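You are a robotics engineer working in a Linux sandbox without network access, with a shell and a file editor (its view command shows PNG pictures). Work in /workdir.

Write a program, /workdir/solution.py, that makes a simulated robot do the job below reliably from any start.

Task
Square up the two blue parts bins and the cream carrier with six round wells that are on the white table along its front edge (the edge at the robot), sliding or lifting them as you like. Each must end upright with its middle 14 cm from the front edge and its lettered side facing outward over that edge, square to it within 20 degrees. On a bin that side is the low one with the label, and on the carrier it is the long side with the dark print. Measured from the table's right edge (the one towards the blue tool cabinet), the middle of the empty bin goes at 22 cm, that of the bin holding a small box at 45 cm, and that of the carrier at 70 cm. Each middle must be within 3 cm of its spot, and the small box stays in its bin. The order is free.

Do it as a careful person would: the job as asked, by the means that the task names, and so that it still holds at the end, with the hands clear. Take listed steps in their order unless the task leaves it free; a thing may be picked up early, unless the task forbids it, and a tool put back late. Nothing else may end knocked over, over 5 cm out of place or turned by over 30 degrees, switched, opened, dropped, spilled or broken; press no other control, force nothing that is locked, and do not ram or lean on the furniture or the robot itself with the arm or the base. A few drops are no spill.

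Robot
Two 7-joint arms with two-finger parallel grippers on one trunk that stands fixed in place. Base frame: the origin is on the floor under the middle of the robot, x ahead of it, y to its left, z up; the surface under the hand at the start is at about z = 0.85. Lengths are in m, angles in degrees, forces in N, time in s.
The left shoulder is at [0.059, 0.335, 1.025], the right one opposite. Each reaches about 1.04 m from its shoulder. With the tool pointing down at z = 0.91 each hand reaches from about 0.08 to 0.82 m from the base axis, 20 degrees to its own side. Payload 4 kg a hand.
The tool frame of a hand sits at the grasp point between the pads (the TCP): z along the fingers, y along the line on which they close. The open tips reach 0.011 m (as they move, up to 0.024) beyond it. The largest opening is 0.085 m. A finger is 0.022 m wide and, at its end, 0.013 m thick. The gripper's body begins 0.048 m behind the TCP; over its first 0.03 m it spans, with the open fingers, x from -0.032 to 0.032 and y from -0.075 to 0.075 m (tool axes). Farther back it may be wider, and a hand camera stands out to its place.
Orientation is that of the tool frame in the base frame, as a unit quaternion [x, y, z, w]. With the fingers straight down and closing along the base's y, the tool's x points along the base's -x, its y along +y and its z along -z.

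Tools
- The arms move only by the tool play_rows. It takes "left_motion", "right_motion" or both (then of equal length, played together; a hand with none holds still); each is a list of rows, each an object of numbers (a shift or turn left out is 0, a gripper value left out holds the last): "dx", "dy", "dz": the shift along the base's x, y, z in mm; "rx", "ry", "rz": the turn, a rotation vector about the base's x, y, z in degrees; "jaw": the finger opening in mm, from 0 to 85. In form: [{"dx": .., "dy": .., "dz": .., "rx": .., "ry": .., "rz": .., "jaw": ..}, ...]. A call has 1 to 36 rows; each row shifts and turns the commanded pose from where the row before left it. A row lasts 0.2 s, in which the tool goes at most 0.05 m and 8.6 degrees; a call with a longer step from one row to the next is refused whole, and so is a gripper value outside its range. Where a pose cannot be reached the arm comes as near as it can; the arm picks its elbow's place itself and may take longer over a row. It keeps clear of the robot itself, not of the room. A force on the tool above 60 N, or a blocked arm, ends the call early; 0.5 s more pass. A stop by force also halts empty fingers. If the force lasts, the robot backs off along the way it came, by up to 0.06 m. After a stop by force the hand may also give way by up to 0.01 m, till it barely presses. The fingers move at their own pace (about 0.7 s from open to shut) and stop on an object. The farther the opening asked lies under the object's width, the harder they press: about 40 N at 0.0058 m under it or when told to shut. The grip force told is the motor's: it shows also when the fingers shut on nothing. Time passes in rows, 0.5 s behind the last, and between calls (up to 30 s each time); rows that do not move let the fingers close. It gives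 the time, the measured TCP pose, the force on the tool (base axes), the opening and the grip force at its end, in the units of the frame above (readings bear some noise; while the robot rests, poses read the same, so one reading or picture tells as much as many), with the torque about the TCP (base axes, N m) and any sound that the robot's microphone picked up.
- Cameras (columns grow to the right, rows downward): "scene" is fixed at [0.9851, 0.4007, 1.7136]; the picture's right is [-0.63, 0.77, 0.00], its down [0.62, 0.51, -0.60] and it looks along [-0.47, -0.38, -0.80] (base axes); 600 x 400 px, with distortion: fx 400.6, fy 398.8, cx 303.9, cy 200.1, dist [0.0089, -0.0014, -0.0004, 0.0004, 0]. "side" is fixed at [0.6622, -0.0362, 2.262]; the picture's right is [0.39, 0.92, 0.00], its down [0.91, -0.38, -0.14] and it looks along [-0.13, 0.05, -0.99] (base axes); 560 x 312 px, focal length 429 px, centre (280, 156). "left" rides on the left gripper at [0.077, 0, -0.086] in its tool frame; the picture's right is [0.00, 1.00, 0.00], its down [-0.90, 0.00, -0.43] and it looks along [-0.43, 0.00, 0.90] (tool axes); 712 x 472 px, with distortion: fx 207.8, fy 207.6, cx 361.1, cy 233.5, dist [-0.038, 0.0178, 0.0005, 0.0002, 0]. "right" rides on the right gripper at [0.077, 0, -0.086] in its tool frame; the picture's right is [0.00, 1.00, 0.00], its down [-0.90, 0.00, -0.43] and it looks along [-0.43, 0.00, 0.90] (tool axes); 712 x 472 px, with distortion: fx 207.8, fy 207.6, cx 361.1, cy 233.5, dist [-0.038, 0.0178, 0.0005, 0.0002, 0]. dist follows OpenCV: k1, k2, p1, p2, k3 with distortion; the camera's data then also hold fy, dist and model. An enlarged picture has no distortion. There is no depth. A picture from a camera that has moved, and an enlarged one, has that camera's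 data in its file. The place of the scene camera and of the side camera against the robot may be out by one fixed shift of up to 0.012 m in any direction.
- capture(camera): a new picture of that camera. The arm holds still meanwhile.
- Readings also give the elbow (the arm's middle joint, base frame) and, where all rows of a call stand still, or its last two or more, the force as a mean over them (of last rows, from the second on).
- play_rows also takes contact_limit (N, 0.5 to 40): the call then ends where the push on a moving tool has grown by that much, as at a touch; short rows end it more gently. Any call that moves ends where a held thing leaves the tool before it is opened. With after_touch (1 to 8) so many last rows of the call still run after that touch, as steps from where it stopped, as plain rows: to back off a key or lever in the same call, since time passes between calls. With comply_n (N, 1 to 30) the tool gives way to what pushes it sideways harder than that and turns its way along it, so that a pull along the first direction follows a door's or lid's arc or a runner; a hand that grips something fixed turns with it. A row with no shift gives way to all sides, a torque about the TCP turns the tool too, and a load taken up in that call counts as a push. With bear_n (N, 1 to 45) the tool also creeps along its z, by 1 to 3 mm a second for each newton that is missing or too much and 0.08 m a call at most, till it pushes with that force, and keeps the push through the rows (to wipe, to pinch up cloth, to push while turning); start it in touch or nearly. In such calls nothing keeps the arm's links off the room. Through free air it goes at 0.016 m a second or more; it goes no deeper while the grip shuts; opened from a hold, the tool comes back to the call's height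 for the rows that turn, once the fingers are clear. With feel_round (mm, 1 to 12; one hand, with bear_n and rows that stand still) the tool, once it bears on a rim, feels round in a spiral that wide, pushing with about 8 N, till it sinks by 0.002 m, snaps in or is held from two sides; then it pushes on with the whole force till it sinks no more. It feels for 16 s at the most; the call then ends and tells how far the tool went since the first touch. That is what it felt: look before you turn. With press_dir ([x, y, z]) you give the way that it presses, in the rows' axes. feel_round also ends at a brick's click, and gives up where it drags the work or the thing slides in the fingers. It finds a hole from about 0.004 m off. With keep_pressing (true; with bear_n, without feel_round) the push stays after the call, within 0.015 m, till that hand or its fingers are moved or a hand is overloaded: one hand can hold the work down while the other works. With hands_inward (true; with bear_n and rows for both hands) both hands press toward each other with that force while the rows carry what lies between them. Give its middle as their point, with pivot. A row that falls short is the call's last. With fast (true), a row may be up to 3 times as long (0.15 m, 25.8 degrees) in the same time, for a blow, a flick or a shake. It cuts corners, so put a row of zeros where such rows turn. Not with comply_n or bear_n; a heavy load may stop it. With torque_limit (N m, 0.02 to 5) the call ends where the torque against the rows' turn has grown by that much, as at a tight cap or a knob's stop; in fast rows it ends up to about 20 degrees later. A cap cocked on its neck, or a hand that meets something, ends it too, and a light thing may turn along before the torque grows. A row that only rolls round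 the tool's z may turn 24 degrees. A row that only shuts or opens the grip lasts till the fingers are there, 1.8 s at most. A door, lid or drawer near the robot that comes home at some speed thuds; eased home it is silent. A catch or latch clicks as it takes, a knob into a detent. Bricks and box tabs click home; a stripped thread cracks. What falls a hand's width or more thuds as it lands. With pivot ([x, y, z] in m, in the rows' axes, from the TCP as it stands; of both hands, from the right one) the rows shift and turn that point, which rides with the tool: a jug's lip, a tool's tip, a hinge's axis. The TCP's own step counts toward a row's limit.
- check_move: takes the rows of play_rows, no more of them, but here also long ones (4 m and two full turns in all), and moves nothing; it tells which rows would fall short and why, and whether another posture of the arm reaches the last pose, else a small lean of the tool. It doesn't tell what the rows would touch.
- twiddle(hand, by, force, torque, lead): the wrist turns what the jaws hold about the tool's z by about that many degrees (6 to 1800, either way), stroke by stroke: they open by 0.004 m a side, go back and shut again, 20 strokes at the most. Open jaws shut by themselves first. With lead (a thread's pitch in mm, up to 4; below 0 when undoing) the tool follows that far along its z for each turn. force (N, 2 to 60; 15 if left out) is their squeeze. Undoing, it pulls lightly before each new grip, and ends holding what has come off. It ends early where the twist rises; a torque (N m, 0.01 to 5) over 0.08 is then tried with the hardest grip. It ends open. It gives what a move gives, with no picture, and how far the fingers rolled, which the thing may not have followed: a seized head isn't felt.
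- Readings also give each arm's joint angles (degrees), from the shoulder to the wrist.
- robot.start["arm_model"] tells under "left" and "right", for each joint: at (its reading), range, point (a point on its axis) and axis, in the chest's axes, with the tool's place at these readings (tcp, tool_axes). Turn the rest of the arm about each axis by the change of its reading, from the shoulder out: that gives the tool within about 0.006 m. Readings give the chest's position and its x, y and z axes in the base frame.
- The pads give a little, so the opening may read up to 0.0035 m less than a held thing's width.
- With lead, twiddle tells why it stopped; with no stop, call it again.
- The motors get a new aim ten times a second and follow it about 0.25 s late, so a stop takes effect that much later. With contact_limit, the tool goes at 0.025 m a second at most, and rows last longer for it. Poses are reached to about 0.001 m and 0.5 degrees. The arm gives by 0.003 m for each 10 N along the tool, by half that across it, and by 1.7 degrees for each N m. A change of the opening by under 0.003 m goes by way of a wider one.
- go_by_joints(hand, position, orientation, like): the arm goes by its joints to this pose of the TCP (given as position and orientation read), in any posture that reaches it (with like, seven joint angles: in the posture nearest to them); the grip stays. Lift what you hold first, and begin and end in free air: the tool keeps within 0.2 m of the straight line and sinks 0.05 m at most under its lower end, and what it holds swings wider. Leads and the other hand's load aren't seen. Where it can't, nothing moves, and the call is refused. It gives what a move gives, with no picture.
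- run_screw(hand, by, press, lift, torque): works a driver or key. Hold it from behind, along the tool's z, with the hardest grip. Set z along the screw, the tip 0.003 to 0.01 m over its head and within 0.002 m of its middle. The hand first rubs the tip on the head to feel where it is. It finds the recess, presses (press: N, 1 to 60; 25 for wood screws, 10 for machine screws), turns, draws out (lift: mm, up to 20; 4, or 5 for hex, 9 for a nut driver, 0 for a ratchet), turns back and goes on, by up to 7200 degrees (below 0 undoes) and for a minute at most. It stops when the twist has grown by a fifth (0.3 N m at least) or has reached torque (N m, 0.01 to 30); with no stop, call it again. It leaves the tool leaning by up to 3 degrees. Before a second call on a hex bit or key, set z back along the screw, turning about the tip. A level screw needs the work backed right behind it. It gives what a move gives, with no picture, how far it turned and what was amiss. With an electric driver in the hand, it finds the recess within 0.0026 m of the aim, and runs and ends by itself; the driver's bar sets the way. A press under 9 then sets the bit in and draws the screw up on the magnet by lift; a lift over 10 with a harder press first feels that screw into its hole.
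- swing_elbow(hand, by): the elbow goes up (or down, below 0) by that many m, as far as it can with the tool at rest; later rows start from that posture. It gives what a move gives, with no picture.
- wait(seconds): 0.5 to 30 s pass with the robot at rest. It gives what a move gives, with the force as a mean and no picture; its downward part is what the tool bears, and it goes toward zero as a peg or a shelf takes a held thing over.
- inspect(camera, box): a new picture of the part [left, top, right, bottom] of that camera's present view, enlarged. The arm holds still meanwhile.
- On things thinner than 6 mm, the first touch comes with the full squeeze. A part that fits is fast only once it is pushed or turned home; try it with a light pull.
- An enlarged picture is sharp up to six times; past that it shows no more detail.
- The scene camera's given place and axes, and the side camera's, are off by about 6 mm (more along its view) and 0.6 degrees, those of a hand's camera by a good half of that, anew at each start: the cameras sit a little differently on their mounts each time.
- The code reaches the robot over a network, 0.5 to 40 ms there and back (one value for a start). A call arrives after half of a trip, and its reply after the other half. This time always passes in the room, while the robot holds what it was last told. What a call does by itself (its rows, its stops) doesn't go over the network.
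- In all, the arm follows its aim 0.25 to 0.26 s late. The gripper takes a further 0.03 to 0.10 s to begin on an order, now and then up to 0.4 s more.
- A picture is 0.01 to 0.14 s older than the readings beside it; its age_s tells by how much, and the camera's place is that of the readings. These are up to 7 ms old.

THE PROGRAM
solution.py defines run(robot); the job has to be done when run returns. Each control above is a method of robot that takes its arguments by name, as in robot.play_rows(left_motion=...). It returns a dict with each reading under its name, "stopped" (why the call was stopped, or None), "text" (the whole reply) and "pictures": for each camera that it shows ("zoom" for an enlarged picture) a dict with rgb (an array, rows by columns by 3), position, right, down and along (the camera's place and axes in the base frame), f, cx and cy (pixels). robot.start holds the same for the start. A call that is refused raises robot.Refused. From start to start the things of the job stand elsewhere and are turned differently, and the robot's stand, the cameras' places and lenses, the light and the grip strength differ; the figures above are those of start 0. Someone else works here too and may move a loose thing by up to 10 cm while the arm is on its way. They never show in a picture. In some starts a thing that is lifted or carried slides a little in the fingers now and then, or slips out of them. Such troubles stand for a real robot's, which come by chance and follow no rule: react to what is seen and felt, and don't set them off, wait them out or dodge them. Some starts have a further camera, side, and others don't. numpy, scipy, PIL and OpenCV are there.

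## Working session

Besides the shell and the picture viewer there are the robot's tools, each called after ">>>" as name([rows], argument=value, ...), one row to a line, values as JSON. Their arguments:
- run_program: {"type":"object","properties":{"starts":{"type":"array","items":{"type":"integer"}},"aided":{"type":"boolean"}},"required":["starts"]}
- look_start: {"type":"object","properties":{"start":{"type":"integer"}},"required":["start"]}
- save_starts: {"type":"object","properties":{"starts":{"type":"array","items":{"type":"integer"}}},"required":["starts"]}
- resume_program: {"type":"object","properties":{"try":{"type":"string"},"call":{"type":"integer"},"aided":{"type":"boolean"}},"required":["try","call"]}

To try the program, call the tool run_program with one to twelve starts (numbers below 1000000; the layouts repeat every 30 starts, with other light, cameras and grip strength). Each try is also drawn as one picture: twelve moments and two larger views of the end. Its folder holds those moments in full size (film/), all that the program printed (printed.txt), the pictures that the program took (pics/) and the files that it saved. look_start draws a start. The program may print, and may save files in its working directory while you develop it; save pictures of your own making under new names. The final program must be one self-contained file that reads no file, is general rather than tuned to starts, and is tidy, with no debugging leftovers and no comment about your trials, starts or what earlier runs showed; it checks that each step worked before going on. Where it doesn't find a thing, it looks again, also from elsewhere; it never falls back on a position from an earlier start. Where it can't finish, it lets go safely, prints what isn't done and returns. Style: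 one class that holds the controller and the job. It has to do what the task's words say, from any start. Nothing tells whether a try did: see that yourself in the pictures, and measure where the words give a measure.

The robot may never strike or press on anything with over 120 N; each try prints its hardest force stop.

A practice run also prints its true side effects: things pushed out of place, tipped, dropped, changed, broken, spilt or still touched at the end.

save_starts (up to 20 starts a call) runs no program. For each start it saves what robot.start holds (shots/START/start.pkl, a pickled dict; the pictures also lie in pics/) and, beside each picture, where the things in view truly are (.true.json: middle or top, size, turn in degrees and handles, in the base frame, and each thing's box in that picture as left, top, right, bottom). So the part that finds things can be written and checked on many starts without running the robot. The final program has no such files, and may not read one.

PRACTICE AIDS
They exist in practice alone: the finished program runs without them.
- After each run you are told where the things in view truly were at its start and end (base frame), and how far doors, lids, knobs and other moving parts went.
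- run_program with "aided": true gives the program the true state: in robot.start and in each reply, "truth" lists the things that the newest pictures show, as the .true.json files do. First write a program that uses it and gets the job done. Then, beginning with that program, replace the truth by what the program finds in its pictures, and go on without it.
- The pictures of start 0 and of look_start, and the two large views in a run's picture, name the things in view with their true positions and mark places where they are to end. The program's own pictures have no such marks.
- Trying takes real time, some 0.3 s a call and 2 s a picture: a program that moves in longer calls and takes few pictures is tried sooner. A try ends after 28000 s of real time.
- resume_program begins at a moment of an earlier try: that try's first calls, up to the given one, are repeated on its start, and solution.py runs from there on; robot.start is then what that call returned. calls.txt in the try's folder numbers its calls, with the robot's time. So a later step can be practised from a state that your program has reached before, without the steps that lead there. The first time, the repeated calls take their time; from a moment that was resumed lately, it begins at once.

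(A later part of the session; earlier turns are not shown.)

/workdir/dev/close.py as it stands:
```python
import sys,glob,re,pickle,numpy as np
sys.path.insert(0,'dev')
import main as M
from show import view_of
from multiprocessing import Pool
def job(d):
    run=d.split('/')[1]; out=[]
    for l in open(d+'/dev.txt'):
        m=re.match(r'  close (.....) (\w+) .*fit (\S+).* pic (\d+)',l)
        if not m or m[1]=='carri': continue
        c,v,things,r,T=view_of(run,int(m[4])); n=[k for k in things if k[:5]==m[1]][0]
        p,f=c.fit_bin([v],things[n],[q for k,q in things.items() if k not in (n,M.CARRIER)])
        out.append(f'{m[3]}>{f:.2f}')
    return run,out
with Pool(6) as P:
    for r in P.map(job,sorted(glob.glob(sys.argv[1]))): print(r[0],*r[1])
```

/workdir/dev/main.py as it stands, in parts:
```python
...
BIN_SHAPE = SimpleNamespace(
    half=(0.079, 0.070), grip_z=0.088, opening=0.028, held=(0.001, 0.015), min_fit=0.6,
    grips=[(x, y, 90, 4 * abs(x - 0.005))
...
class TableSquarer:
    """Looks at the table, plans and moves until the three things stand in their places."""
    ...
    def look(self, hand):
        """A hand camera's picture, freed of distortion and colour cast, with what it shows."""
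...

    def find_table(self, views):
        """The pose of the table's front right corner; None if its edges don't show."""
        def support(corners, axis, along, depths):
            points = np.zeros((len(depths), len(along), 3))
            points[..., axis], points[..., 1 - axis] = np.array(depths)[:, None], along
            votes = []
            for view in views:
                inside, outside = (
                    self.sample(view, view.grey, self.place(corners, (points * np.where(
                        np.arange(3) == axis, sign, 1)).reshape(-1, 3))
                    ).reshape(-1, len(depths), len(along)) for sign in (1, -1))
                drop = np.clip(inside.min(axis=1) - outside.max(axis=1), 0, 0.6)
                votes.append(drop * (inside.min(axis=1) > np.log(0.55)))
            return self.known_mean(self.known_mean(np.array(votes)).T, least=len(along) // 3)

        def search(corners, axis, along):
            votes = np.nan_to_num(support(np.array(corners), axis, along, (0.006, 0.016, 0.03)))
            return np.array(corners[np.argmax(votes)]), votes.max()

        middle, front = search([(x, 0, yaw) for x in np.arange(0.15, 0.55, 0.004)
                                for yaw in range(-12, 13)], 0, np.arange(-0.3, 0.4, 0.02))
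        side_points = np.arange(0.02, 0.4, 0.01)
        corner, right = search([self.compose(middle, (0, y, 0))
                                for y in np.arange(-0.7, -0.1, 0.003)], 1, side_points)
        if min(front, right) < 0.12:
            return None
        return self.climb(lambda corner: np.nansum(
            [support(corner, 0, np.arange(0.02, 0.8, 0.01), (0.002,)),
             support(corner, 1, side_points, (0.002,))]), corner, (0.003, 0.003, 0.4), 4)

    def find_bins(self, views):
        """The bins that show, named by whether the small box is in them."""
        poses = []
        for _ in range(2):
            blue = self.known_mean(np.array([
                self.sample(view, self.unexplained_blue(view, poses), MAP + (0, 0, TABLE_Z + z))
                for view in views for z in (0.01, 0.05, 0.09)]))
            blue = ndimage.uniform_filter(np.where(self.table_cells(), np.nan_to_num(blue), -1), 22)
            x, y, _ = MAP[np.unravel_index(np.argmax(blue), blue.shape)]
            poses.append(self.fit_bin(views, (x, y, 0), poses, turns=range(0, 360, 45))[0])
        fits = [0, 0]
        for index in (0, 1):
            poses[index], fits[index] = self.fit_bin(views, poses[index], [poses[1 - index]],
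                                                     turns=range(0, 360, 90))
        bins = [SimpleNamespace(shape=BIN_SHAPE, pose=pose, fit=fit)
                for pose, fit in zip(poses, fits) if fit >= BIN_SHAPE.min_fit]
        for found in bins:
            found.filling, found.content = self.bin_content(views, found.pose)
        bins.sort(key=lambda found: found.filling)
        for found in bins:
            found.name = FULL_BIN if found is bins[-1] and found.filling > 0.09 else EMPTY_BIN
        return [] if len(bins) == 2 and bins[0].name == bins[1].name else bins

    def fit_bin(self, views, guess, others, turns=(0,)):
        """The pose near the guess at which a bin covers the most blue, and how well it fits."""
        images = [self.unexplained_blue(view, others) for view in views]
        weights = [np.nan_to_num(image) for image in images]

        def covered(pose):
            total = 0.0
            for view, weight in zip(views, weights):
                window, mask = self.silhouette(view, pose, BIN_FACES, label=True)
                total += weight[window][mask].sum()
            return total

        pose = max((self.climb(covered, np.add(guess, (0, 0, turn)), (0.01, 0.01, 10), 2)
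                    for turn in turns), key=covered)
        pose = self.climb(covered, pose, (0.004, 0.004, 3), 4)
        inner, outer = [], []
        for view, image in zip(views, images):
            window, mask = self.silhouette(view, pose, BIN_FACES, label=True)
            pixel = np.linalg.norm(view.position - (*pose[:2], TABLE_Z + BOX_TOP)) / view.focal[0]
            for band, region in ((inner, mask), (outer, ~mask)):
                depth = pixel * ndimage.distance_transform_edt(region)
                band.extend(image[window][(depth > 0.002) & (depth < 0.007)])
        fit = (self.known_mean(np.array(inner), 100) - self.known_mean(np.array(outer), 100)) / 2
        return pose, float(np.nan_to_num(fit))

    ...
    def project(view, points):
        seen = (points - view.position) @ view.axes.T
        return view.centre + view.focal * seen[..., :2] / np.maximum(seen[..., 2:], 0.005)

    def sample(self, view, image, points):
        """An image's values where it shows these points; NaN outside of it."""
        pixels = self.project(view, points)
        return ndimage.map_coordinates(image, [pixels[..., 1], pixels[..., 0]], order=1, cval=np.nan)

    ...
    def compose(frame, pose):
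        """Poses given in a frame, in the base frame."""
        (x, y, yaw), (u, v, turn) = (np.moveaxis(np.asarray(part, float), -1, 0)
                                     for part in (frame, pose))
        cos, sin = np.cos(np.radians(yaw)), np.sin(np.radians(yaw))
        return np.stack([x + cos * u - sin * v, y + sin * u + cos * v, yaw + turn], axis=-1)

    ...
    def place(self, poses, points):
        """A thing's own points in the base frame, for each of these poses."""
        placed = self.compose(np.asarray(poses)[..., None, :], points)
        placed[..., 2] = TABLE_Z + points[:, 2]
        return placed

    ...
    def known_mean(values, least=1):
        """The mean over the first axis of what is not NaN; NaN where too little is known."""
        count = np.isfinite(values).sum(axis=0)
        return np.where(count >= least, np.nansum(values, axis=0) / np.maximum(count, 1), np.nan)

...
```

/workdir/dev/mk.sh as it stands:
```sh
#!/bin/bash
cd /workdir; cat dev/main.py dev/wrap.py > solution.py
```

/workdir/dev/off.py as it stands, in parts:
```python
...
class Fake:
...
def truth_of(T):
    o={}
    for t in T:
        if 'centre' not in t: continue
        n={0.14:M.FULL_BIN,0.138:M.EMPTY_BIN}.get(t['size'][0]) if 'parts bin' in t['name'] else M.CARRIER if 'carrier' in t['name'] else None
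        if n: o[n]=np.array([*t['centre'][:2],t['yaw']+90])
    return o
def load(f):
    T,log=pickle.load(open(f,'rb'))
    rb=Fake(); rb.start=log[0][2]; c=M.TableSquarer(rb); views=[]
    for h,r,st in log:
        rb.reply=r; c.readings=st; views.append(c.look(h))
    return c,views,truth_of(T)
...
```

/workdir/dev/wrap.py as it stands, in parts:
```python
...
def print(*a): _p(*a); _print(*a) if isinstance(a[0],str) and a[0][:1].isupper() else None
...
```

```bash
cd /workdir; python3 - <<'E'
s=open('dev/main.py').read()
def rep(a,b):
    global s
    assert s.count(a)==1,(s.count(a),a)
    s=s.replace(a,b)
rep('''                depth = pixel * ndimage.distance_transform_edt(region)
                band.extend(image[window][(depth > 0.002) & (depth < 0.007)])
''','''                depth = pixel * (ndimage.distance_transform_edt(region) - 1)
                band.extend(image[window][(depth > 0.0015) & (depth < 0.009)])
''')
rep("held=(0.001, 0.015), min_fit=0.6","held=(0.001, 0.015), min_fit=0.6")
open('dev/main.py','w').write(s)
E
python3 dev/close.py 'runs/008_start[248]'; python3 dev/off.py 'runs/006_start[0-4]/log.pkl'; dev/mk.sh
```

```text
008_start2 0.73>0.96 0.58>0.84 0.75>0.96 0.73>0.83 0.92>0.99 0.69>0.89
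008_start4 0.86>0.98 0.74>0.94 0.89>0.99 0.41>0.83 0.94>0.99 0.68>0.90
008_start8 0.72>0.96 0.59>0.81 0.73>0.94 0.62>0.79 0.92>0.98 0.59>0.86 0.90>0.98 0.58>0.97 0.92>0.99 0.59>0.92 0.84>0.99 0.74>0.96
006_start0 True 6.4s mount [-0.9 -1.1 -5. ] [1.4 2.1 8.1] table [-0.5  2.6  0.1]
     empty [-2.5  1.5 -0.5] fit 0.98 fill 0.00 0 | bin w [-2.  -1.  -0.8] fit 0.97 fill 0.19 253 | carri [-0.6 -3.   0.5] fit 1.00 fill 0.00 0 |
006_start1 True 5.6s mount [ 0.1 -3.5 -4.5] [ 1.  -3.2  0.4] table [-2.6  3.6 -0.2]
     empty [-5.   0.5 -1.1] fit 0.96 fill 0.00 0 | bin w [-3.   0.   0.8] fit 0.95 fill 0.20 268 | carri [ 0.8 -1.  -1. ] fit 1.00 fill 0.00 0 |
006_start2 True 5.5s mount [-2.  -1.5  0.9] [0.5 1.3 0.1] table [-0.6  3.4 -0. ]
     empty [-5.   1.  -0.2] fit 0.93 fill 0.00 0 | bin w [-3.   0.5 -0.4] fit 0.89 fill 0.20 260 | carri [-0.1 -1.7  0.1] fit 1.00 fill 0.00 0 |
006_start3 True 5.6s mount [ 3.4 -0.7  2.6] [ 0.  -1.  -2.6] table [-1.5  2.5 -0.1]
     empty [-2.   1.  -0.1] fit 0.94 fill 0.00 0 | bin w [-2.5 -1.   0. ] fit 0.97 fill 0.21 278 | carri [-0.4 -2.1  0.3] fit 1.00 fill 0.00 0 |
006_start4 True 5.1s mount [ 2.  -0.1  0.6] [ 1.  -1.  -0.9] table [-1.1  3.1 -0.2]
     empty [-1.5  1.5  0. ] fit 0.97 fill 0.04 0 | bin w [-1.5  0.5 -0.4] fit 0.95 fill 0.20 282 | carri [ 2.  -1.  -0.1] fit 1.00 fill 0.00 0 |
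```

>>> run_program(starts=[11,12,13,14,15,16,17,18,22,29], aided=true)

```text
start 11: the program ran to its end; ended at 149 s after 90 calls; force stops 0; side effects: none; picture: runs/009_start11/film.png
truly, at the start (base frame, m): blue parts bin middle [0.564, -0.055, 0.899], turned -40.0 degrees; white table top [1.002, 0.258, 0.85], turned -90.0 degrees; blue parts bin middle [0.665, -0.303, 0.899], turned 72.0 degrees; cylinder carrier middle [0.602, 0.392, 0.865], turned -40.0 degrees; small screw box middle [0.555, -0.053, 0.894], turned -58.0 degrees; black cylinder middle [0.76, 0.067, 0.909], turned 21.0 degrees; black cylinder middle [0.81, 0.12, 0.909], turned -16.0 degrees
truly, at the end (base frame, m): blue parts bin middle [0.428, 0.025, 0.899], turned -90.0 degrees; white table top [1.002, 0.258, 0.85], turned -90.0 degrees; blue parts bin middle [0.429, -0.206, 0.899], turned -90.0 degrees; cylinder carrier middle [0.43, 0.277, 0.865], turned -90.0 degrees; emergency stop button middle [0.637, 0.686, 0.995], slid to 0.0 (shut 0.0, open 0.005)
truly, parts that move: emergency stop button slides from 0 (shut) to 5 (open) mm: 0 at the start, 0 to 0 on the way, 0 at the end; loose back film margin turns from -100 (shut) to 100 (open) degrees: -0 at the start, -0 to -0 on the way, -0 at the end; loose front film margin turns from -100 (shut) to 100 (open) degrees: 0.1 at the start, 0.1 to 0.1 on the way, 0.1 at the end
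Done: the bin with the box is 13.7 cm from the front edge and 45.2 cm from the right edge, turned 0.8 deg.
Done: the empty bin is 13.7 cm from the front edge and 22.0 cm from the right edge, turned 0.1 deg.
Done: the carrier is 14.0 cm from the front edge and 70.3 cm from the right edge, turned -0.7 deg.

start 12: the program ran to its end; ended at 151 s after 88 calls; force stops 0; side effects: none; picture: runs/009_start12/film.png
truly, at the start (base frame, m): blue parts bin middle [0.564, -0.005, 0.899], turned -40.0 degrees; white table top [1.003, 0.307, 0.85], turned -90.0 degrees; blue parts bin middle [0.662, -0.271, 0.899], turned 97.0 degrees; cylinder carrier middle [0.623, 0.377, 0.865], turned -40.0 degrees; small screw box middle [0.555, -0.003, 0.894], turned -58.0 degrees; black cylinder middle [0.76, 0.117, 0.909], turned 21.0 degrees; black cylinder middle [0.81, 0.17, 0.909], turned -16.0 degrees; black cylinder middle [0.811, 0.064, 0.909], turned 58.0 degrees
truly, at the end (base frame, m): blue parts bin middle [0.428, 0.074, 0.899], turned -90.0 degrees; white table top [1.003, 0.307, 0.85], turned -90.0 degrees; blue parts bin middle [0.428, -0.159, 0.899], turned -89.0 degrees; cylinder carrier middle [0.43, 0.321, 0.865], turned -90.0 degrees; small screw box middle [0.424, 0.082, 0.894], turned -108.0 degrees; emergency stop button middle [0.637, 0.736, 0.995], slid to 0.0 (shut 0.0, open 0.005)
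truly, parts that move: emergency stop button slides from 0 (shut) to 5 (open) mm: 0 at the start, 0 to 0 on the way, 0 at the end; loose back film margin turns from -100 (shut) to 100 (open) degrees: -0 at the start, -0 to -0 on the way, -0 at the end; loose front film margin turns from -100 (shut) to 100 (open) degrees: 0.1 at the start, 0.1 to 0.1 on the way, 0.1 at the end
Done: the bin with the box is 13.8 cm from the front edge and 45.1 cm from the right edge, turned 0.0 deg.
Done: the empty bin is 13.6 cm from the front edge and 21.9 cm from the right edge, turned 0.0 deg.
Done: the carrier is 14.1 cm from the front edge and 69.9 cm from the right edge, turned 0.4 deg.

start 13: the program ran to its end; ended at 260 s after 153 calls; force stops 0; side effects: none; picture: runs/009_start13/film.png
truly, at the start (base frame, m): blue parts bin middle [0.614, -0.005, 0.899], turned -40.0 degrees; white table top [1.053, 0.307, 0.85], turned -90.0 degrees; blue parts bin middle [0.721, -0.232, 0.899], turned 118.0 degrees; cylinder carrier middle [0.707, 0.344, 0.865], turned -40.0 degrees; small screw box middle [0.605, -0.003, 0.894], turned -58.0 degrees
truly, at the end (base frame, m): blue parts bin middle [0.484, 0.068, 0.899], turned -90.0 degrees; white table top [1.053, 0.307, 0.85], turned -90.0 degrees; blue parts bin middle [0.48, -0.157, 0.899], turned -90.0 degrees; cylinder carrier middle [0.478, 0.323, 0.865], turned -91.0 degrees; small screw box middle [0.479, 0.074, 0.894], turned -108.0 degrees
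truly, parts that move: emergency stop button slides from 0 (shut) to 5 (open) mm: 0 at the start, 0 to 0 on the way, 0 at the end; loose back film margin turns from -100 (shut) to 100 (open) degrees: -0 at the start, -0 to -0 on the way, -0 at the end; loose front film margin turns from -100 (shut) to 100 (open) degrees: 0.1 at the start, 0.1 to 0.1 on the way, 0.1 at the end
The fingers could not get round the carrier.
Done: the bin with the box is 14.2 cm from the front edge and 44.6 cm from the right edge, turned -0.1 deg.
Done: the empty bin is 13.8 cm from the front edge and 22.3 cm from the right edge, turned -0.5 deg.
Done: the carrier is 13.7 cm from the front edge and 70.0 cm from the right edge, turned -0.7 deg.

start 14: the program ran to its end; ended at 211 s after 129 calls; force stops 0; side effects: none; picture: runs/009_start14/film.png
truly, at the start (base frame, m): blue parts bin middle [0.564, -0.055, 0.899], turned -40.0 degrees; white table top [1.002, 0.258, 0.85], turned -90.0 degrees; blue parts bin middle [0.583, -0.273, 0.899], turned -58.0 degrees; cylinder carrier middle [0.605, 0.294, 0.865], turned -40.0 degrees; small screw box middle [0.555, -0.053, 0.894], turned -58.0 degrees; black cylinder middle [0.76, 0.067, 0.909], turned 21.0 degrees
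truly, at the end (base frame, m): blue parts bin middle [0.429, 0.024, 0.899], turned -90.0 degrees; white table top [1.002, 0.258, 0.85], turned -90.0 degrees; blue parts bin middle [0.431, -0.208, 0.899], turned -90.0 degrees; cylinder carrier middle [0.429, 0.272, 0.865], turned -90.0 degrees; emergency stop button middle [0.637, 0.686, 0.995], slid to 0.0 (shut 0.0, open 0.005)
truly, parts that move: emergency stop button slides from 0 (shut) to 5 (open) mm: 0 at the start, 0 to 0 on the way, 0 at the end; loose back film margin turns from -100 (shut) to 100 (open) degrees: -0 at the start, -0 to -0 on the way, -0 at the end
The carrier slipped or met something on the way.
The empty bin is not where it was seen; looking again.
Done: the bin with the box is 13.8 cm from the front edge and 45.2 cm from the right edge, turned 0.0 deg.
Done: the empty bin is 14.0 cm from the front edge and 22.0 cm from the right edge, turned 0.4 deg.
Done: the carrier is 13.9 cm from the front edge and 69.8 cm from the right edge, turned 0.3 deg.

start 15: the program ran to its end; ended at 286 s after 183 calls; force stops 0; side effects: none; picture: runs/009_start15/film.png
truly, at the start (base frame, m): blue parts bin middle [0.564, -0.055, 0.899], turned -40.0 degrees; white table top [1.003, 0.257, 0.85], turned -90.0 degrees; blue parts bin middle [0.604, -0.277, 0.899], turned 171.0 degrees; cylinder carrier middle [0.629, 0.408, 0.865], turned -40.0 degrees; small screw box middle [0.555, -0.053, 0.894], turned -58.0 degrees; black cylinder middle [0.76, 0.067, 0.909], turned 21.0 degrees; black cylinder middle [0.811, 0.014, 0.909], turned 58.0 degrees; black cylinder middle [0.81, 0.12, 0.909], turned -16.0 degrees
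truly, at the end (base frame, m): blue parts bin middle [0.425, 0.023, 0.899], turned -90.0 degrees; white table top [1.003, 0.257, 0.85], turned -90.0 degrees; blue parts bin middle [0.426, -0.208, 0.899], turned -90.0 degrees; cylinder carrier middle [0.43, 0.271, 0.865], turned -90.0 degrees; emergency stop button middle [0.637, 0.686, 0.995], slid to 0.0 (shut 0.0, open 0.005)
truly, parts that move: emergency stop button slides from 0 (shut) to 5 (open) mm: 0 at the start, 0 to 0 on the way, 0 at the end; loose back film margin turns from -100 (shut) to 100 (open) degrees: -0 at the start, -0 to -0 on the way, -0 at the end; loose front film margin turns from -100 (shut) to 100 (open) degrees: 0.1 at the start, 0.1 to 0.1 on the way, 0.1 at the end
The carrier slipped or met something on the way.
The carrier slipped or met something on the way.
The carrier slipped or met something on the way.
Done: the bin with the box is 13.4 cm from the front edge and 45.2 cm from the right edge, turned 0.1 deg.
Done: the empty bin is 13.5 cm from the front edge and 22.2 cm from the right edge, turned 0.4 deg.
Done: the carrier is 13.9 cm from the front edge and 69.8 cm from the right edge, turned 0.1 deg.

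start 16: the program ran to its end; ended at 149 s after 89 calls; force stops 0; side effects: none; picture: runs/009_start16/film.png
truly, at the start (base frame, m): blue parts bin middle [0.564, -0.055, 0.899], turned -40.0 degrees; white table top [1.002, 0.258, 0.85], turned -90.0 degrees; blue parts bin middle [0.615, -0.341, 0.899], turned -27.0 degrees; cylinder carrier middle [0.596, 0.299, 0.865], turned -40.0 degrees; small screw box middle [0.555, -0.053, 0.894], turned -58.0 degrees; black cylinder middle [0.76, 0.067, 0.909], turned 21.0 degrees; black cylinder middle [0.81, 0.12, 0.909], turned -16.0 degrees
truly, at the end (base frame, m): blue parts bin middle [0.429, 0.023, 0.899], turned -90.0 degrees; white table top [1.002, 0.258, 0.85], turned -90.0 degrees; blue parts bin middle [0.432, -0.208, 0.899], turned -90.0 degrees; cylinder carrier middle [0.426, 0.27, 0.865], turned -90.0 degrees; emergency stop button middle [0.637, 0.686, 0.995], slid to 0.0 (shut 0.0, open 0.005)
truly, parts that move: emergency stop button slides from 0 (shut) to 5 (open) mm: 0 at the start, 0 to 0 on the way, 0 at the end; loose back film margin turns from -100 (shut) to 100 (open) degrees: -0 at the start, -0 to -0 on the way, -0 at the end
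Done: the bin with the box is 13.9 cm from the front edge and 45.0 cm from the right edge, turned 0.6 deg.
Done: the empty bin is 14.1 cm from the front edge and 22.1 cm from the right edge, turned 0.2 deg.
Done: the carrier is 13.7 cm from the front edge and 69.6 cm from the right edge, turned 0.4 deg.

start 17: the program ran to its end; ended at 149 s after 88 calls; force stops 0; side effects: none; picture: runs/009_start17/film.png
truly, at the start (base frame, m): blue parts bin middle [0.564, -0.055, 0.899], turned -40.0 degrees; blue parts bin middle [0.611, -0.351, 0.899], turned -65.0 degrees; cylinder carrier middle [0.654, 0.285, 0.865], turned -40.0 degrees; small screw box middle [0.555, -0.053, 0.894], turned -58.0 degrees; black cylinder middle [0.76, 0.067, 0.909], turned 21.0 degrees; black cylinder middle [0.81, 0.12, 0.909], turned -16.0 degrees
truly, at the end (base frame, m): blue parts bin middle [0.428, 0.026, 0.899], turned -90.0 degrees; white table top [1.002, 0.258, 0.85], turned -90.0 degrees; blue parts bin middle [0.426, -0.205, 0.899], turned -90.0 degrees; cylinder carrier middle [0.428, 0.274, 0.865], turned -90.0 degrees; emergency stop button middle [0.637, 0.686, 0.995], slid to 0.0 (shut 0.0, open 0.005)
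truly, parts that move: emergency stop button slides from 0 (shut) to 5 (open) mm: 0 at the start, 0 to 0 on the way, 0 at the end; loose back film margin turns from -100 (shut) to 100 (open) degrees: -0 at the start, -0 to -0 on the way, -0 at the end
Done: the bin with the box is 13.8 cm from the front edge and 45.4 cm from the right edge, turned 0.0 deg.
Done: the empty bin is 13.5 cm from the front edge and 22.1 cm from the right edge, turned 0.0 deg.
Done: the carrier is 13.9 cm from the front edge and 70.1 cm from the right edge, turned 0.2 deg.

start 18: the program ran to its end; ended at 151 s after 89 calls; force stops 0; side effects: none; picture: runs/009_start18/film.png
truly, at the start (base frame, m): blue parts bin middle [0.514, -0.055, 0.899], turned -40.0 degrees; white table top [0.953, 0.257, 0.85], turned -90.0 degrees; blue parts bin middle [0.6, -0.291, 0.899], turned -25.0 degrees; cylinder carrier middle [0.618, 0.364, 0.865], turned -40.0 degrees; small screw box middle [0.505, -0.053, 0.894], turned -58.0 degrees; black cylinder middle [0.71, 0.067, 0.909], turned 21.0 degrees; black cylinder middle [0.76, 0.12, 0.909], turned -16.0 degrees; black cylinder middle [0.809, 0.174, 0.909], turned -53.0 degrees; emergency stop button middle [0.587, 0.686, 0.995], slid to 0.0 (shut 0.0, open 0.005); black cylinder middle [0.761, 0.014, 0.909], turned 58.0 degrees; black cylinder middle [0.863, 0.228, 0.909], turned -90.0 degrees; black cylinder middle [0.812, 0.069, 0.909], turned 95.0 degrees
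truly, at the end (base frame, m): blue parts bin middle [0.372, 0.023, 0.899], turned -88.0 degrees; white table top [0.953, 0.257, 0.85], turned -90.0 degrees; blue parts bin middle [0.379, -0.208, 0.899], turned -89.0 degrees; cylinder carrier middle [0.365, 0.271, 0.865], turned -88.0 degrees; emergency stop button middle [0.587, 0.686, 0.995], slid to 0.0 (shut 0.0, open 0.005); loose back film margin middle [0.723, 0.651, 1.019], turned to -0.0 degrees (shut -100.0, open 100.0)
truly, parts that move: emergency stop button slides from 0 (shut) to 5 (open) mm: 0 at the start, 0 to 0 on the way, 0 at the end; loose back film margin turns from -100 (shut) to 100 (open) degrees: -0 at the start, -0 to -0 on the way, -0 at the end; loose front film margin turns from -100 (shut) to 100 (open) degrees: 0.1 at the start, 0.1 to 0.1 on the way, 0.1 at the end
Done: the bin with the box is 13.5 cm from the front edge and 45.3 cm from the right edge, turned -0.1 deg.
Done: the empty bin is 13.5 cm from the front edge and 22.2 cm from the right edge, turned -0.5 deg.
Done: the carrier is 13.9 cm from the front edge and 70.1 cm from the right edge, turned 0.7 deg.

start 22: the program ran to its end; ended at 194 s after 105 calls; force stops 0; side effects: none; picture: runs/009_start22/film.png
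truly, at the start (base frame, m): blue parts bin middle [0.514, -0.105, 0.899], turned -40.0 degrees; blue parts bin middle [0.596, -0.384, 0.899], turned -68.0 degrees; cylinder carrier middle [0.574, 0.222, 0.865], turned -40.0 degrees; small screw box middle [0.505, -0.103, 0.894], turned -58.0 degrees; black cylinder middle [0.71, 0.017, 0.909], turned 21.0 degrees; black cylinder middle [0.76, 0.07, 0.909], turned -16.0 degrees; black cylinder middle [0.761, -0.036, 0.909], turned 58.0 degrees; black cylinder middle [0.809, 0.124, 0.909], turned -53.0 degrees; black cylinder middle [0.812, 0.019, 0.909], turned 95.0 degrees
truly, at the end (base frame, m): blue parts bin middle [0.37, -0.026, 0.899], turned -88.0 degrees; white table top [0.953, 0.207, 0.85], turned -90.0 degrees; blue parts bin middle [0.381, -0.256, 0.899], turned -88.0 degrees; cylinder carrier middle [0.362, 0.221, 0.865], turned -88.0 degrees; emergency stop button middle [0.587, 0.636, 0.995], slid to 0.0 (shut 0.0, open 0.005); wooden dowel middle [0.623, 0.64, 0.899], turned -55.0 degrees; loose back film margin middle [0.723, 0.601, 1.019], turned to -0.0 degrees (shut -100.0, open 100.0); loose front film margin middle [0.583, 0.711, 0.922], turned to 0.1 degrees (shut -100.0, open 100.0)
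truly, parts that move: emergency stop button slides from 0 (shut) to 5 (open) mm: 0 at the start, 0 to 0 on the way, 0 at the end; loose back film margin turns from -100 (shut) to 100 (open) degrees: -0 at the start, -0 to -0 on the way, -0 at the end; loose front film margin turns from -100 (shut) to 100 (open) degrees: 0.1 at the start, 0.1 to 0.1 on the way, 0.1 at the end
The fingers could not get round the carrier.
Done: the bin with the box is 13.9 cm from the front edge and 45.1 cm from the right edge, turned 0.3 deg.
Done: the empty bin is 14.2 cm from the front edge and 22.2 cm from the right edge, turned -0.4 deg.
Done: the carrier is 13.8 cm from the front edge and 69.6 cm from the right edge, turned 0.8 deg.

start 29: the program ran to its end; ended at 161 s after 91 calls; force stops 0; side effects: none; picture: runs/009_start29/film.png
truly, at the start (base frame, m): blue parts bin middle [0.564, -0.105, 0.899], turned -40.0 degrees; white table top [1.003, 0.207, 0.85], turned -90.0 degrees; blue parts bin middle [0.598, -0.334, 0.899], turned -108.0 degrees; cylinder carrier middle [0.59, 0.216, 0.865], turned -40.0 degrees; small screw box middle [0.555, -0.103, 0.894], turned -58.0 degrees
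truly, at the end (base frame, m): blue parts bin middle [0.426, -0.026, 0.899], turned -90.0 degrees; white table top [1.003, 0.207, 0.85], turned -90.0 degrees; blue parts bin middle [0.425, -0.26, 0.899], turned -91.0 degrees; cylinder carrier middle [0.428, 0.22, 0.865], turned -90.0 degrees; emergency stop button middle [0.637, 0.636, 0.995], slid to 0.0 (shut 0.0, open 0.005)
truly, parts that move: emergency stop button slides from 0 (shut) to 5 (open) mm: 0 at the start, 0 to 0 on the way, 0 at the end; loose back film margin turns from -100 (shut) to 100 (open) degrees: -0 at the start, -0 to -0 on the way, -0 at the end
Done: the bin with the box is 13.6 cm from the front edge and 45.4 cm from the right edge, turned -0.4 deg.
Done: the empty bin is 13.5 cm from the front edge and 21.9 cm from the right edge, turned -0.8 deg.
Done: the carrier is 13.7 cm from the front edge and 69.7 cm from the right edge, turned 0.4 deg.
```

```bash
cd /workdir; for s in 13 15; do echo == $s; grep -v "^Done\|^survey\|STOP stopped in row [4-7] .*as much\|close.*True\|z 1.0" runs/009_start$s/dev.txt | cut -c1-200; done; grep -h "ink" runs/009*/dev.txt | tr -d '\n'; echo; grep -oh "fill 0.[0-9]*" runs/009*/dev.txt | sort | uniq -c | tr -d '\n'
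```

```text
== 13
  ink 0.255
move bin w left hold [  0.045   0.066 180.   ] pitch 0 gcost 0.69 rcost 0.18 [[0.61, -0.01, 50.0], [0.48, 0.07, 0.1], [0.48, 0.07, 0.1], [0.48, 0.07, 0.1]]
    gap 0.0279 F [-0.3, -0.8, -0.1] T [0.0, -0.02, 0.0] z 0.939 
    gap 0.0035 F [0.0, 1.0, 1.0] T [0.03, -0.05, -0.05] z 0.958 
    gap 0.0027 F [-1.1, 0.7, 6.9] T [-0.08, -0.31, -0.03] z 0.958 
  STOP stopped in row 2 (left hand): the force on the tool changed by as much as was asked; the commanded pose now lies on the row's line, as far along as the tool got {'left': array([  0.526,   0.136
move carri left hold [ 0.  0. 90.] pitch 0 gcost 0.54 rcost 0.25 [[0.71, 0.34, 50.0], [0.71, 0.34, 50.0], [0.71, 0.34, 50.0], [0.48, 0.32, 0.1]]
  STOP stopped in row 11 (left hand): the force on the tool changed by as much as was asked; the commanded pose now lies on the row's line, as far along as the tool got {'left': array([  0.711,   0.34
    gap 0.0563 F [-0.2, 0.6, 1.4] T [0.03, -0.03, 0.02] z 0.899 
The fingers could not get round the carrier.
move carri left hold [ 0.  0. 90.] pitch 18 gcost 1.21 rcost 0.32 [[0.78, 0.36, 51.7], [0.63, 0.34, 25.9], [0.63, 0.34, 25.9], [0.48, 0.32, 0.1]]
    gap 0.0566 F [0.1, -0.2, -0.9] T [-0.03, 0.01, 0.01] z 0.882 
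    gap 0.0291 F [-0.1, 0.8, -6.8] T [0.03, 0.16, -0.05] z 0.899 
    gap 0.0279 F [0.3, 0.9, -6.2] T [0.21, -0.03, -0.04] z 0.901 
    gap 0.0272 F [-0.4, 0.3, -5.4] T [0.27, -0.13, 0.09] z 0.900 
  STOP stopped in row 3 (left hand): the force on the tool changed by as much as was asked; the commanded pose now lies on the row's line, as far along as the tool got {'left': array([ 0.478,  0.319, 
  ink 0.244
move carri left hold [ 0.  0. 90.] pitch 0 gcost 0.44 rcost 0.01 [[0.48, 0.31, 0.2], [0.48, 0.32, 0.15], [0.48, 0.32, 0.15], [0.48, 0.32, 0.1]]
    gap 0.0561 F [0.6, -0.9, -0.3] T [0.04, -0.03, -0.01] z 0.885 
    gap 0.0263 F [1.1, 0.4, 1.7] T [0.03, 0.01, 0.05] z 0.901 
    gap 0.0263 F [0.0, -1.2, 3.5] T [-0.01, 0.14, 0.0] z 0.901 
    gap 0.0263 F [-0.9, -2.4, -0.9] T [-0.22, -0.37, -0.15] z 0.901 
  STOP stopped in row 2 (left hand): the force on the tool changed by as much as was asked; the commanded pose now lies on the row's line, as far along as the tool got {'left': array([ 0.477,  0.323, 
  ink 0.263
move empty right hold [   0.074    0.    -450.   ] pitch 0 gcost 0.70 rcost 0.40 [[0.72, -0.23, 208.5], [0.6, -0.2, 284.3], [0.6, -0.2, 284.3], [0.48, -0.16, 360.1]]
    gap 0.0277 F [-1.0, -0.3, -0.8] T [0.01, 0.02, 0.02] z 0.936 
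    gap 0.0100 F [0.2, 0.1, -0.8] T [0.0, 0.07, 0.0] z 0.952 
    gap 0.0105 F [-0.3, -0.3, -1.1] T [-0.12, 0.07, 0.0] z 0.954 
    gap 0.0105 F [0.3, 0.0, 2.4] T [0.43, -0.06, -0.01] z 0.954 
  STOP stopped in row 3 (right hand): the force on the tool changed by as much as was asked; the commanded pose now lies on the row's line, as far along as the tool got {'right': array([  0.556,  -0.1
move empty right hold [   0.005   -0.066 -180.   ] pitch 0 gcost 0.28 rcost 0.01 [[0.48, -0.15, 0.0], [0.48, -0.15, 0.0], [0.48, -0.15, 0.0], [0.48, -0.16, 0.1]]
    gap 0.0278 F [-0.6, 0.6, 0.4] T [0.03, -0.01, 0.01] z 0.938 
    gap 0.0028 F [0.3, -0.1, 0.0] T [-0.08, 0.0, -0.02] z 0.954 
    gap 0.0028 F [-0.2, 0.4, -1.7] T [-0.09, 0.01, 0.02] z 0.953 
    gap 0.0028 F [0.8, 0.1, -1.6] T [-0.11, 0.0, 0.01] z 0.954 
time 260.5
== 15
  ink 0.409
move carri left hold [ 0.  0. 90.] pitch 0 gcost 0.29 rcost 0.38 [[0.63, 0.4, 50.15], [0.63, 0.4, 50.15], [0.63, 0.4, 50.15], [0.43, 0.27, -0.05]]
    gap 0.0564 F [-0.4, -0.9, 0.6] T [-0.01, 0.0, 0.04] z 0.884 
    gap 0.0280 F [0.4, -0.9, -7.2] T [-0.03, 0.0, 0.02] z 0.900 
    gap 0.0280 F [-0.1, 0.4, -7.1] T [0.01, -0.02, -0.02] z 0.902 
  STOP stopped in row 8 (left hand): the held thing left the tool; the commanded pose is now the measured one {'left': array([  0.566,   0.363,   0.9  , 125.331,   0.253,  -0.26 ])}
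    gap 0.0001 F [0.5, -0.9, 0.5] T [-0.01, 0.02, 0.01] z 0.900 
The carrier slipped or met something on the way.
  ink 0.444
move carri left hold [ 0.  0. 90.] pitch 0 gcost 0.28 rcost 0.22 [[0.59, 0.38, 44.3], [0.59, 0.38, 44.3], [0.59, 0.38, 44.3], [0.43, 0.27, -0.05]]
    gap 0.0562 F [0.0, 0.6, 0.5] T [-0.01, 0.01, 0.0] z 0.885 
    gap 0.0260 F [-0.3, 0.0, -7.3] T [-0.02, 0.0, -0.01] z 0.900 
    gap 0.0260 F [0.0, -0.6, -7.8] T [-0.02, 0.03, -0.01] z 0.902 
  STOP stopped in row 10 (left hand): the held thing left the tool; the commanded pose is now the measured one {'left': array([  0.519,   0.332,   0.902, 113.923,   0.197,  -0.538])}
    gap 0.0002 F [0.2, 0.1, 0.5] T [0.01, 0.02, -0.02] z 0.902 
The carrier slipped or met something on the way.
  ink 0.434
move carri left hold [ 0.  0. 90.] pitch 0 gcost 0.26 rcost 0.16 [[0.55, 0.35, 34.3], [0.55, 0.35, 34.3], [0.55, 0.35, 34.3], [0.43, 0.27, -0.05]]
    gap 0.0566 F [-0.2, 1.5, 0.0] T [0.0, -0.01, -0.02] z 0.884 
    gap 0.0293 F [-0.1, -0.7, -7.1] T [0.03, -0.03, -0.01] z 0.901 
    gap 0.0293 F [-0.3, -0.1, -7.6] T [0.0, -0.01, -0.01] z 0.900 
  STOP stopped in row 9 (left hand): the held thing left the tool; the commanded pose is now the measured one {'left': array([  0.485,   0.306,   0.9  , 105.527,   0.091,  -0.069])}
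    gap 0.0001 F [-0.3, 0.2, -0.2] T [0.08, -0.02, -0.03] z 0.900 
The carrier slipped or met something on the way.
  ink 0.461
move carri left hold [ 0.  0. 90.] pitch 0 gcost 0.25 rcost 0.11 [[0.51, 0.32, 23.5], [0.51, 0.32, 23.5], [0.51, 0.32, 23.5], [0.43, 0.27, -0.05]]
    gap 0.0563 F [-0.2, 0.2, -0.5] T [0.01, -0.01, -0.01] z 0.880 
    gap 0.0264 F [0.5, 0.6, -7.9] T [-0.03, -0.03, -0.02] z 0.897 
    gap 0.0264 F [0.2, 0.3, -7.8] T [0.0, 0.01, -0.02] z 0.898 
    gap 0.0264 F [-0.5, 0.2, -7.7] T [-0.04, -0.01, -0.03] z 0.899 
  ink 0.448
move bin w right hold [   0.025   -0.066 -180.   ] pitch 0 gcost 0.51 rcost 0.63 [[0.56, -0.06, 50.38], [0.5, -0.01, 25.16], [0.5, -0.01, 25.16], [0.43, 0.02, -0.05]]
    gap 0.0285 F [-0.3, 0.5, 0.6] T [0.0, -0.01, -0.02] z 0.938 
    gap 0.0030 F [0.3, 0.0, -3.6] T [-0.07, -0.16, 0.01] z 0.955 
    gap 0.0030 F [0.1, 0.9, -3.0] T [-0.17, -0.17, -0.01] z 0.954 
    gap 0.0030 F [0.5, 0.3, -2.2] T [-0.21, -0.1, 0.01] z 0.954 
move empty right hold [   0.005   -0.066 -540.   ] pitch 0 gcost 0.29 rcost 0.27 [[0.6, -0.28, 259.62], [0.6, -0.28, 259.62], [0.6, -0.28, 259.62], [0.43, -0.21, 359.95]]
    gap 0.0284 F [-0.2, 0.0, 1.4] T [0.05, -0.03, 0.0] z 0.938 
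    gap 0.0029 F [0.9, 0.9, -0.7] T [0.03, 0.06, 0.03] z 0.954 
    gap 0.0029 F [-0.1, -0.4, -0.8] T [0.01, 0.1, 0.01] z 0.955 
    gap 0.0029 F [-0.5, 0.8, -0.4] T [0.03, -0.03, 0.01] z 0.954 
  STOP stopped in row 3 (right hand): the force on the tool changed by as much as was asked; the commanded pose now lies on the row's line, as far along as the tool got {'right': array([   0.433,   -0
time 286.4
  ink 0.315  ink 0.314  ink 0.350  ink 0.369  ink 0.255  ink 0.244  ink 0.263  ink 0.365  ink 0.359  ink 0.373  ink 0.409  ink 0.444  ink 0.434  ink 0.461  ink 0.448  ink 0.328  ink 0.336  ink 0.310  ink 0.326  ink 0.364  ink 0.379  ink 0.508  ink 0.521  ink 0.487  ink 0.502
    141 fill 0.00      2 fill 0.01      1 fill 0.02      4 fill 0.04      1 fill 0.17      1 fill 0.18     22 fill 0.19     17 fill 0.20     23 fill 0.21      2 fill 0.22      6 fill 0.23      2 fill 0.24
```

```bash
cd /workdir; cat > dev/tab.py <<'E'
import sys,pickle,glob,numpy as np,cv2
sys.path.insert(0,'dev')
import main as M
from off import Fake,truth_of
def first_views(d,n=4):
    L=pickle.load(open(f'{d}/log.pkl','rb')); rb=Fake(); rb.start=L[0][2]; c=M.TableSquarer(rb); c.mount_error=L[4][3]; vs=[];T={}
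    for hand,r,st,me,things in L[:n]:
        rb.reply=r; c.readings=st; v=c.look(hand); v.rgb=r['pictures'][hand]['rgb']; v.dist=r['pictures'][hand]['dist']; vs.append(v); T.update(truth_of(r.get('truth') or []))
    return c,vs,T
if __name__=='__main__':
  ims=[]
  for d in sys.argv[1:]:
    c,vs,T=first_views(d); t=c.find_table(vs); corner=np.r_[T[M.FULL_BIN][:2]-[0.274,0.375],0]
    print(d,np.round((t-corner)*[1000,1000,1],1))
    for v in vs:
        K=np.array([[v.focal[0],0,v.centre[0]],[0,v.focal[1],v.centre[1]],[0,0,1]])
        im=cv2.undistort(v.rgb,K,np.array(v.dist))[...,::-1].copy(); im=np.clip((im/255.)**0.7*255,0,255).astype(np.uint8)
        for pose,col in ((t,(0,0,255)),(corner,(0,255,0))):
            P=np.array([(0,y,0) for y in np.arange(0,1.2,.02)]+[(x,0,0) for x in np.arange(0,.5,.02)])
            for q in c.project(v,c.place(pose,P)): cv2.circle(im,tuple(np.clip(q,-999,999).astype(int).tolist()),1,col,-1)
        ims.append(im[:300])
  cv2.imwrite('dev/m.png',np.vstack([np.hstack(ims[i:i+2]) for i in range(0,len(ims),2)]))
E
python3 dev/tab.py runs/009_start18 runs/009_start22
```

```text
runs/009_start18 [ 8.1 -3.1  2. ]
runs/009_start22 [ 6.4 -1.1  2. ]
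```

View /workdir/dev/m.png

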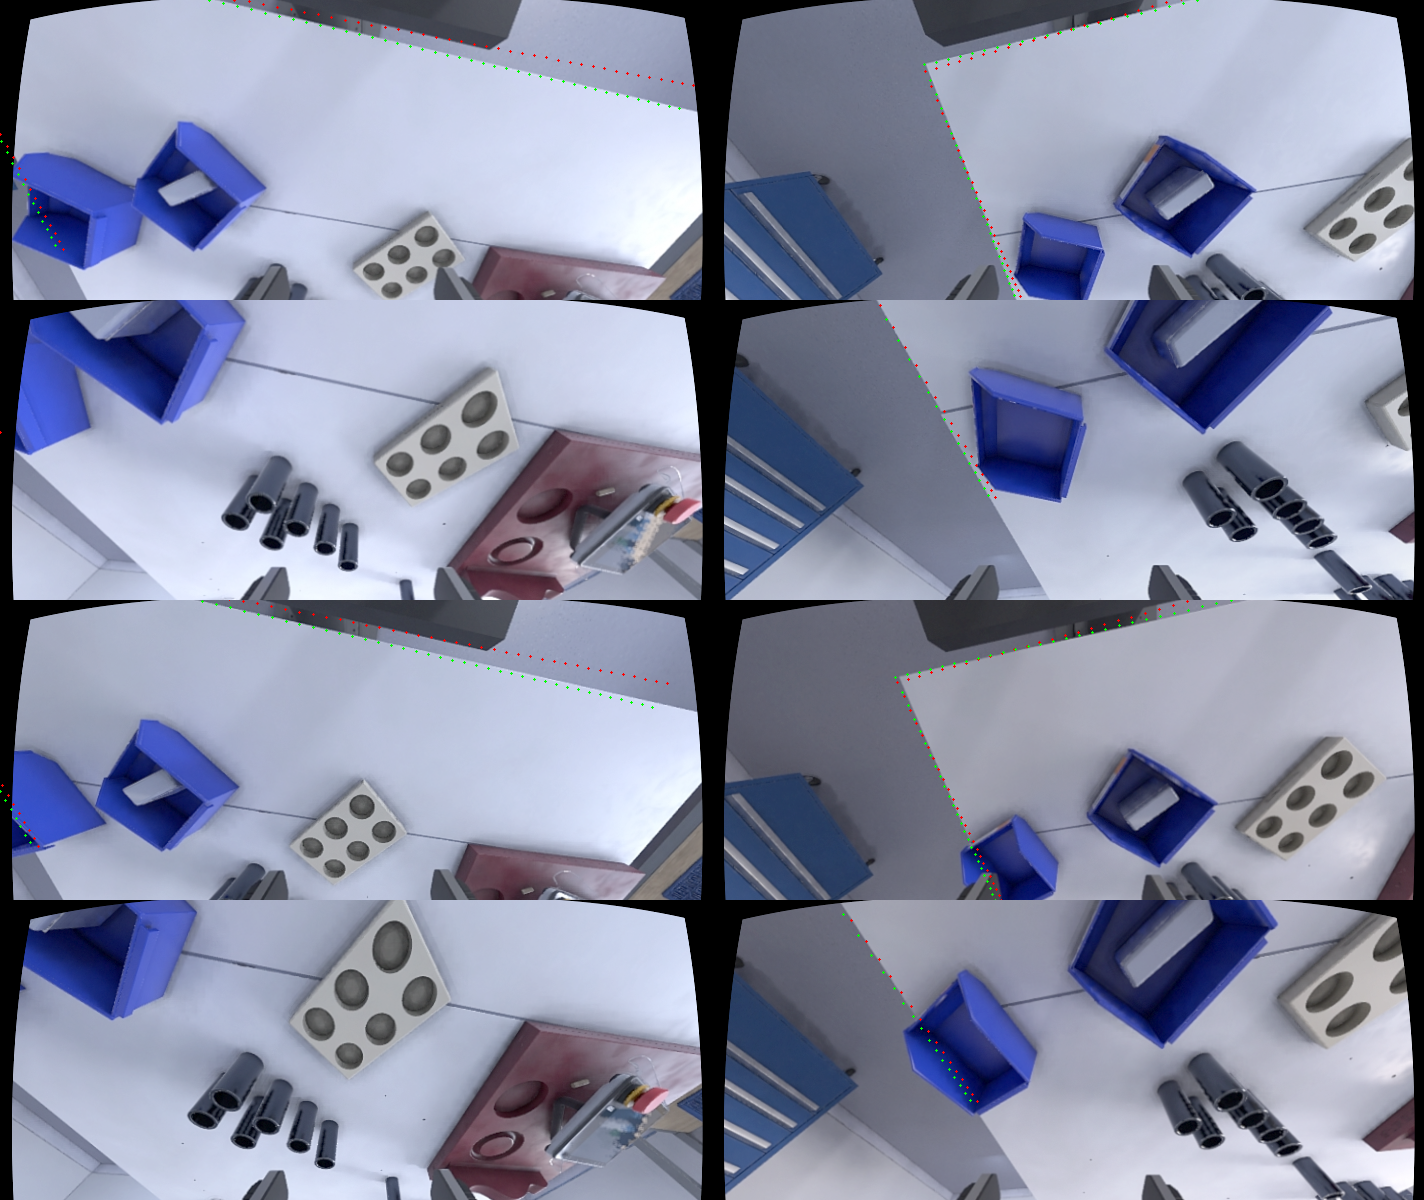

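```bash
cd /workdir; python3 - <<'E'
s=open('dev/main.py').read()
a=s.index("    def find_table(self, views):"); b=s.index("    def find_bins(self, views):")
s=s[:a]+'''    def find_table(self, views):
        """The pose of the table's front right corner; None if its edges don't show."""
        def search(frame, inward, along, shifts, turns, depths):
            """Of the frames near this one, that which lies on the longest clear edge."""
            frames = self.compose(frame, [shift * inward + (0, 0, turn)
                                          for shift in shifts for turn in turns])
            line, votes = along[:, None] * inward[[1, 0, 2]], []
            for view in views:
                inside, outside = (np.array([
                    self.sample(view, view.grey, self.place(frames, line + sign * depth * inward))
                    for depth in depths]) for sign in (1, -1))
                inside, outside = inside.min(axis=0), outside.max(axis=0)
                votes.append(np.clip((inside - outside) / 0.3, 0, 1) * (inside > np.log(0.55)))
            lengths = np.nansum(self.known_mean(np.array(votes)), axis=1) * (along[1] - along[0])
            return frames[np.argmax(lengths)], lengths.max()

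        ahead, leftward, _ = np.eye(3)
        front, side = np.arange(-0.5, 0.5, 0.015), np.arange(0.02, 0.4, 0.01)
        rough, fine, nudges = (0.006, 0.016, 0.03), (0.0015,), np.arange(-0.008, 0.008, 0.001)
        frame, front_seen = search((0, 0.15, 0), ahead, front, np.arange(0.1, 0.6, 0.004),
                                   [0], rough)
        frame, front_seen = search(frame, ahead, front, np.arange(-0.1, 0.1, 0.004),
                                   range(-12, 13), rough)
        frame, _ = search(frame, ahead, front, nudges, np.arange(-1.2, 1.2, 0.1), fine)
        frame, side_seen = search(frame, leftward, side, np.arange(-0.85, -0.25, 0.003), [0], rough)
        frame, _ = search(frame, leftward, side, nudges, [0], fine)
        self.seen = front_seen, side_seen
        return frame if front_seen > 0.45 and side_seen > 0.1 else None

'''+s[b:]
s=s.replace('''        frame, front_seen = search((0, 0.15, 0), ahead, front, np.arange(0.1, 0.6, 0.004),
                                   [0], rough)
        frame, front_seen = search(frame, ahead, front, np.arange(-0.1, 0.1, 0.004),
                                   range(-12, 13), rough)
''','''        frame, front_seen = search((0, 0.15, 0), ahead, front, np.arange(0.1, 0.6, 0.004),
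                                   range(-12, 13), rough)
''')
open('dev/main.py','w').write(s)
E
cat > dev/tab2.py <<'E'
import sys,glob,numpy as np,time
sys.path.insert(0,'dev')
import main as M
from tab import first_views
for d in sorted(sum((glob.glob(a) for a in sys.argv[1:]),[])):
    c,vs,T=first_views(d); t0=time.time(); t=c.find_table(vs); corner=np.r_[T[M.FULL_BIN][:2]-[0.274,0.375],0]
    print(d,None if t is None else np.round((t-corner)*[1000,1000,1],1),np.round(getattr(c,'seen',0),2),'%.1fs'%(time.time()-t0))
E
python3 dev/tab2.py 'runs/008*' 'runs/009*'
python3 - <<'E'
import re,glob,numpy as np
for f in sorted(glob.glob('/workdir/runs/00[89]*/dev.txt')):
    prev=None; mv=None
    for l in open(f):
        if l.startswith('move'): mv=l[5:10]
        if l.startswith('survey'):
            cur={m[0]:np.array(m[1].split(),float) for m in re.findall(r'(empty|bin w|carri) \[([^\]]*)\] e',l)}
            if prev:
                for n in cur:
                    if n!=mv and n in prev and np.hypot(*(cur[n]-prev[n])[:2])>0.004: print(f[-24:],'while',mv,n,prev[n],cur[n])
            if len(cur)<3: print(f,'missing',l)
            prev=cur; mv=None
E
```

```text
runs/008_start1 [-3.7  4.  -0.4] [0.99 0.32] 0.8s
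runs/008_start10 [-1.  2.  0.] [0.99 0.25] 0.8s
runs/008_start2 [-5.   5.  -0.4] [1.   0.29] 0.7s
runs/008_start3 [-1.8  2.  -0.2] [0.99 0.28] 0.9s
runs/008_start4 [-1.  5.  0.] [0.99 0.23] 0.8s
runs/008_start5 [0.8 2.  0.2] [0.96 0.34] 1.2s
runs/008_start6 [-2.  2.  0.] [1.   0.35] 1.1s
runs/008_start7 [-4.1  3.  -0.1] [0.97 0.25] 0.9s
runs/008_start8 [-2. -1.  0.] [1.   0.32] 1.0s
runs/008_start9 [-2.  1.  0.] [0.75 0.33] 0.8s
runs/009_start11 [-1.   6.  -0.1] [1.  0.3] 0.8s
runs/009_start12 [-1.9  3.  -0.1] [1.   0.29] 1.2s
runs/009_start13 [-0.1  0.   0.1] [0.96 0.36] 0.7s
runs/009_start14 [0. 3. 0.] [0.99 0.31] 0.8s
runs/009_start15 [-2. -1.  0.] [0.99 0.29] 0.7s
runs/009_start16 [2.  1.  0.3] [0.99 0.22] 0.7s
runs/009_start17 [-2.  5.  0.] [1.   0.22] 0.8s
runs/009_start18 [-1.   1.   0.1] [0.68 0.34] 1.0s
runs/009_start22 [4.6 2.1 0.6] [0.72 0.26] 0.8s
runs/009_start29 [-1.8  0.   0.2] [1.   0.28] 0.7s
```

```bash
cd /workdir; python3 - <<'E'
s=open('dev/main.py').read()
def rep(a,b):
    global s
    assert s.count(a)==1,(s.count(a),a)
    s=s.replace(a,b)
rep("votes.append(np.clip((inside - outside) / 0.3, 0, 1) * (inside > np.log(0.55)))","votes.append(np.tanh(np.maximum(inside - outside, 0) / 0.25)\n                             * (inside > np.log(0.55)))")
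open('dev/main.py','w').write(s)
E
python3 dev/tab2.py 'runs/008*' 'runs/009*' | awk '{$1="";print}' | paste - -
```

```text
 [-3.7 5. -0.4] [0.93 0.3 ] 0.8s	 [-2. 3. -0.1] [0.94 0.24] 0.8s
 [-7. 5. -0.5] [0.94 0.28] 0.8s	 [-1.8 2. -0.2] [0.92 0.27] 0.7s
 [-1. 5. 0.] [0.94 0.22] 0.8s	 [-0.1 3. 0.1] [0.9 0.33] 0.8s
 [-2. 2. 0.] [0.94 0.34] 0.9s	 [-4.1 3. -0.1] [0.91 0.24] 0.8s
 [-2. -1. 0.] [0.94 0.3 ] 1.1s	 [-2. 1. 0.] [0.69 0.31] 0.7s
 [-2. 6. -0.1] [0.94 0.29] 0.7s	 [-1.9 3. -0.1] [0.94 0.28] 0.7s
 [-0.1 0. 0.1] [0.91 0.35] 1.0s	 [0. 3. 0.] [0.94 0.3 ] 0.9s
 [-1. -2. 0.] [0.93 0.27] 0.7s	 [2. 1. 0.3] [0.94 0.21] 0.8s
 [-2. 5. 0.] [0.94 0.22] 0.8s	 [-1. 1. 0.1] [0.63 0.33] 0.8s
 [4.6 2.1 0.6] [0.67 0.25] 1.1s	 [-1.8 0. 0.2] [0.94 0.27] 1.1s
```

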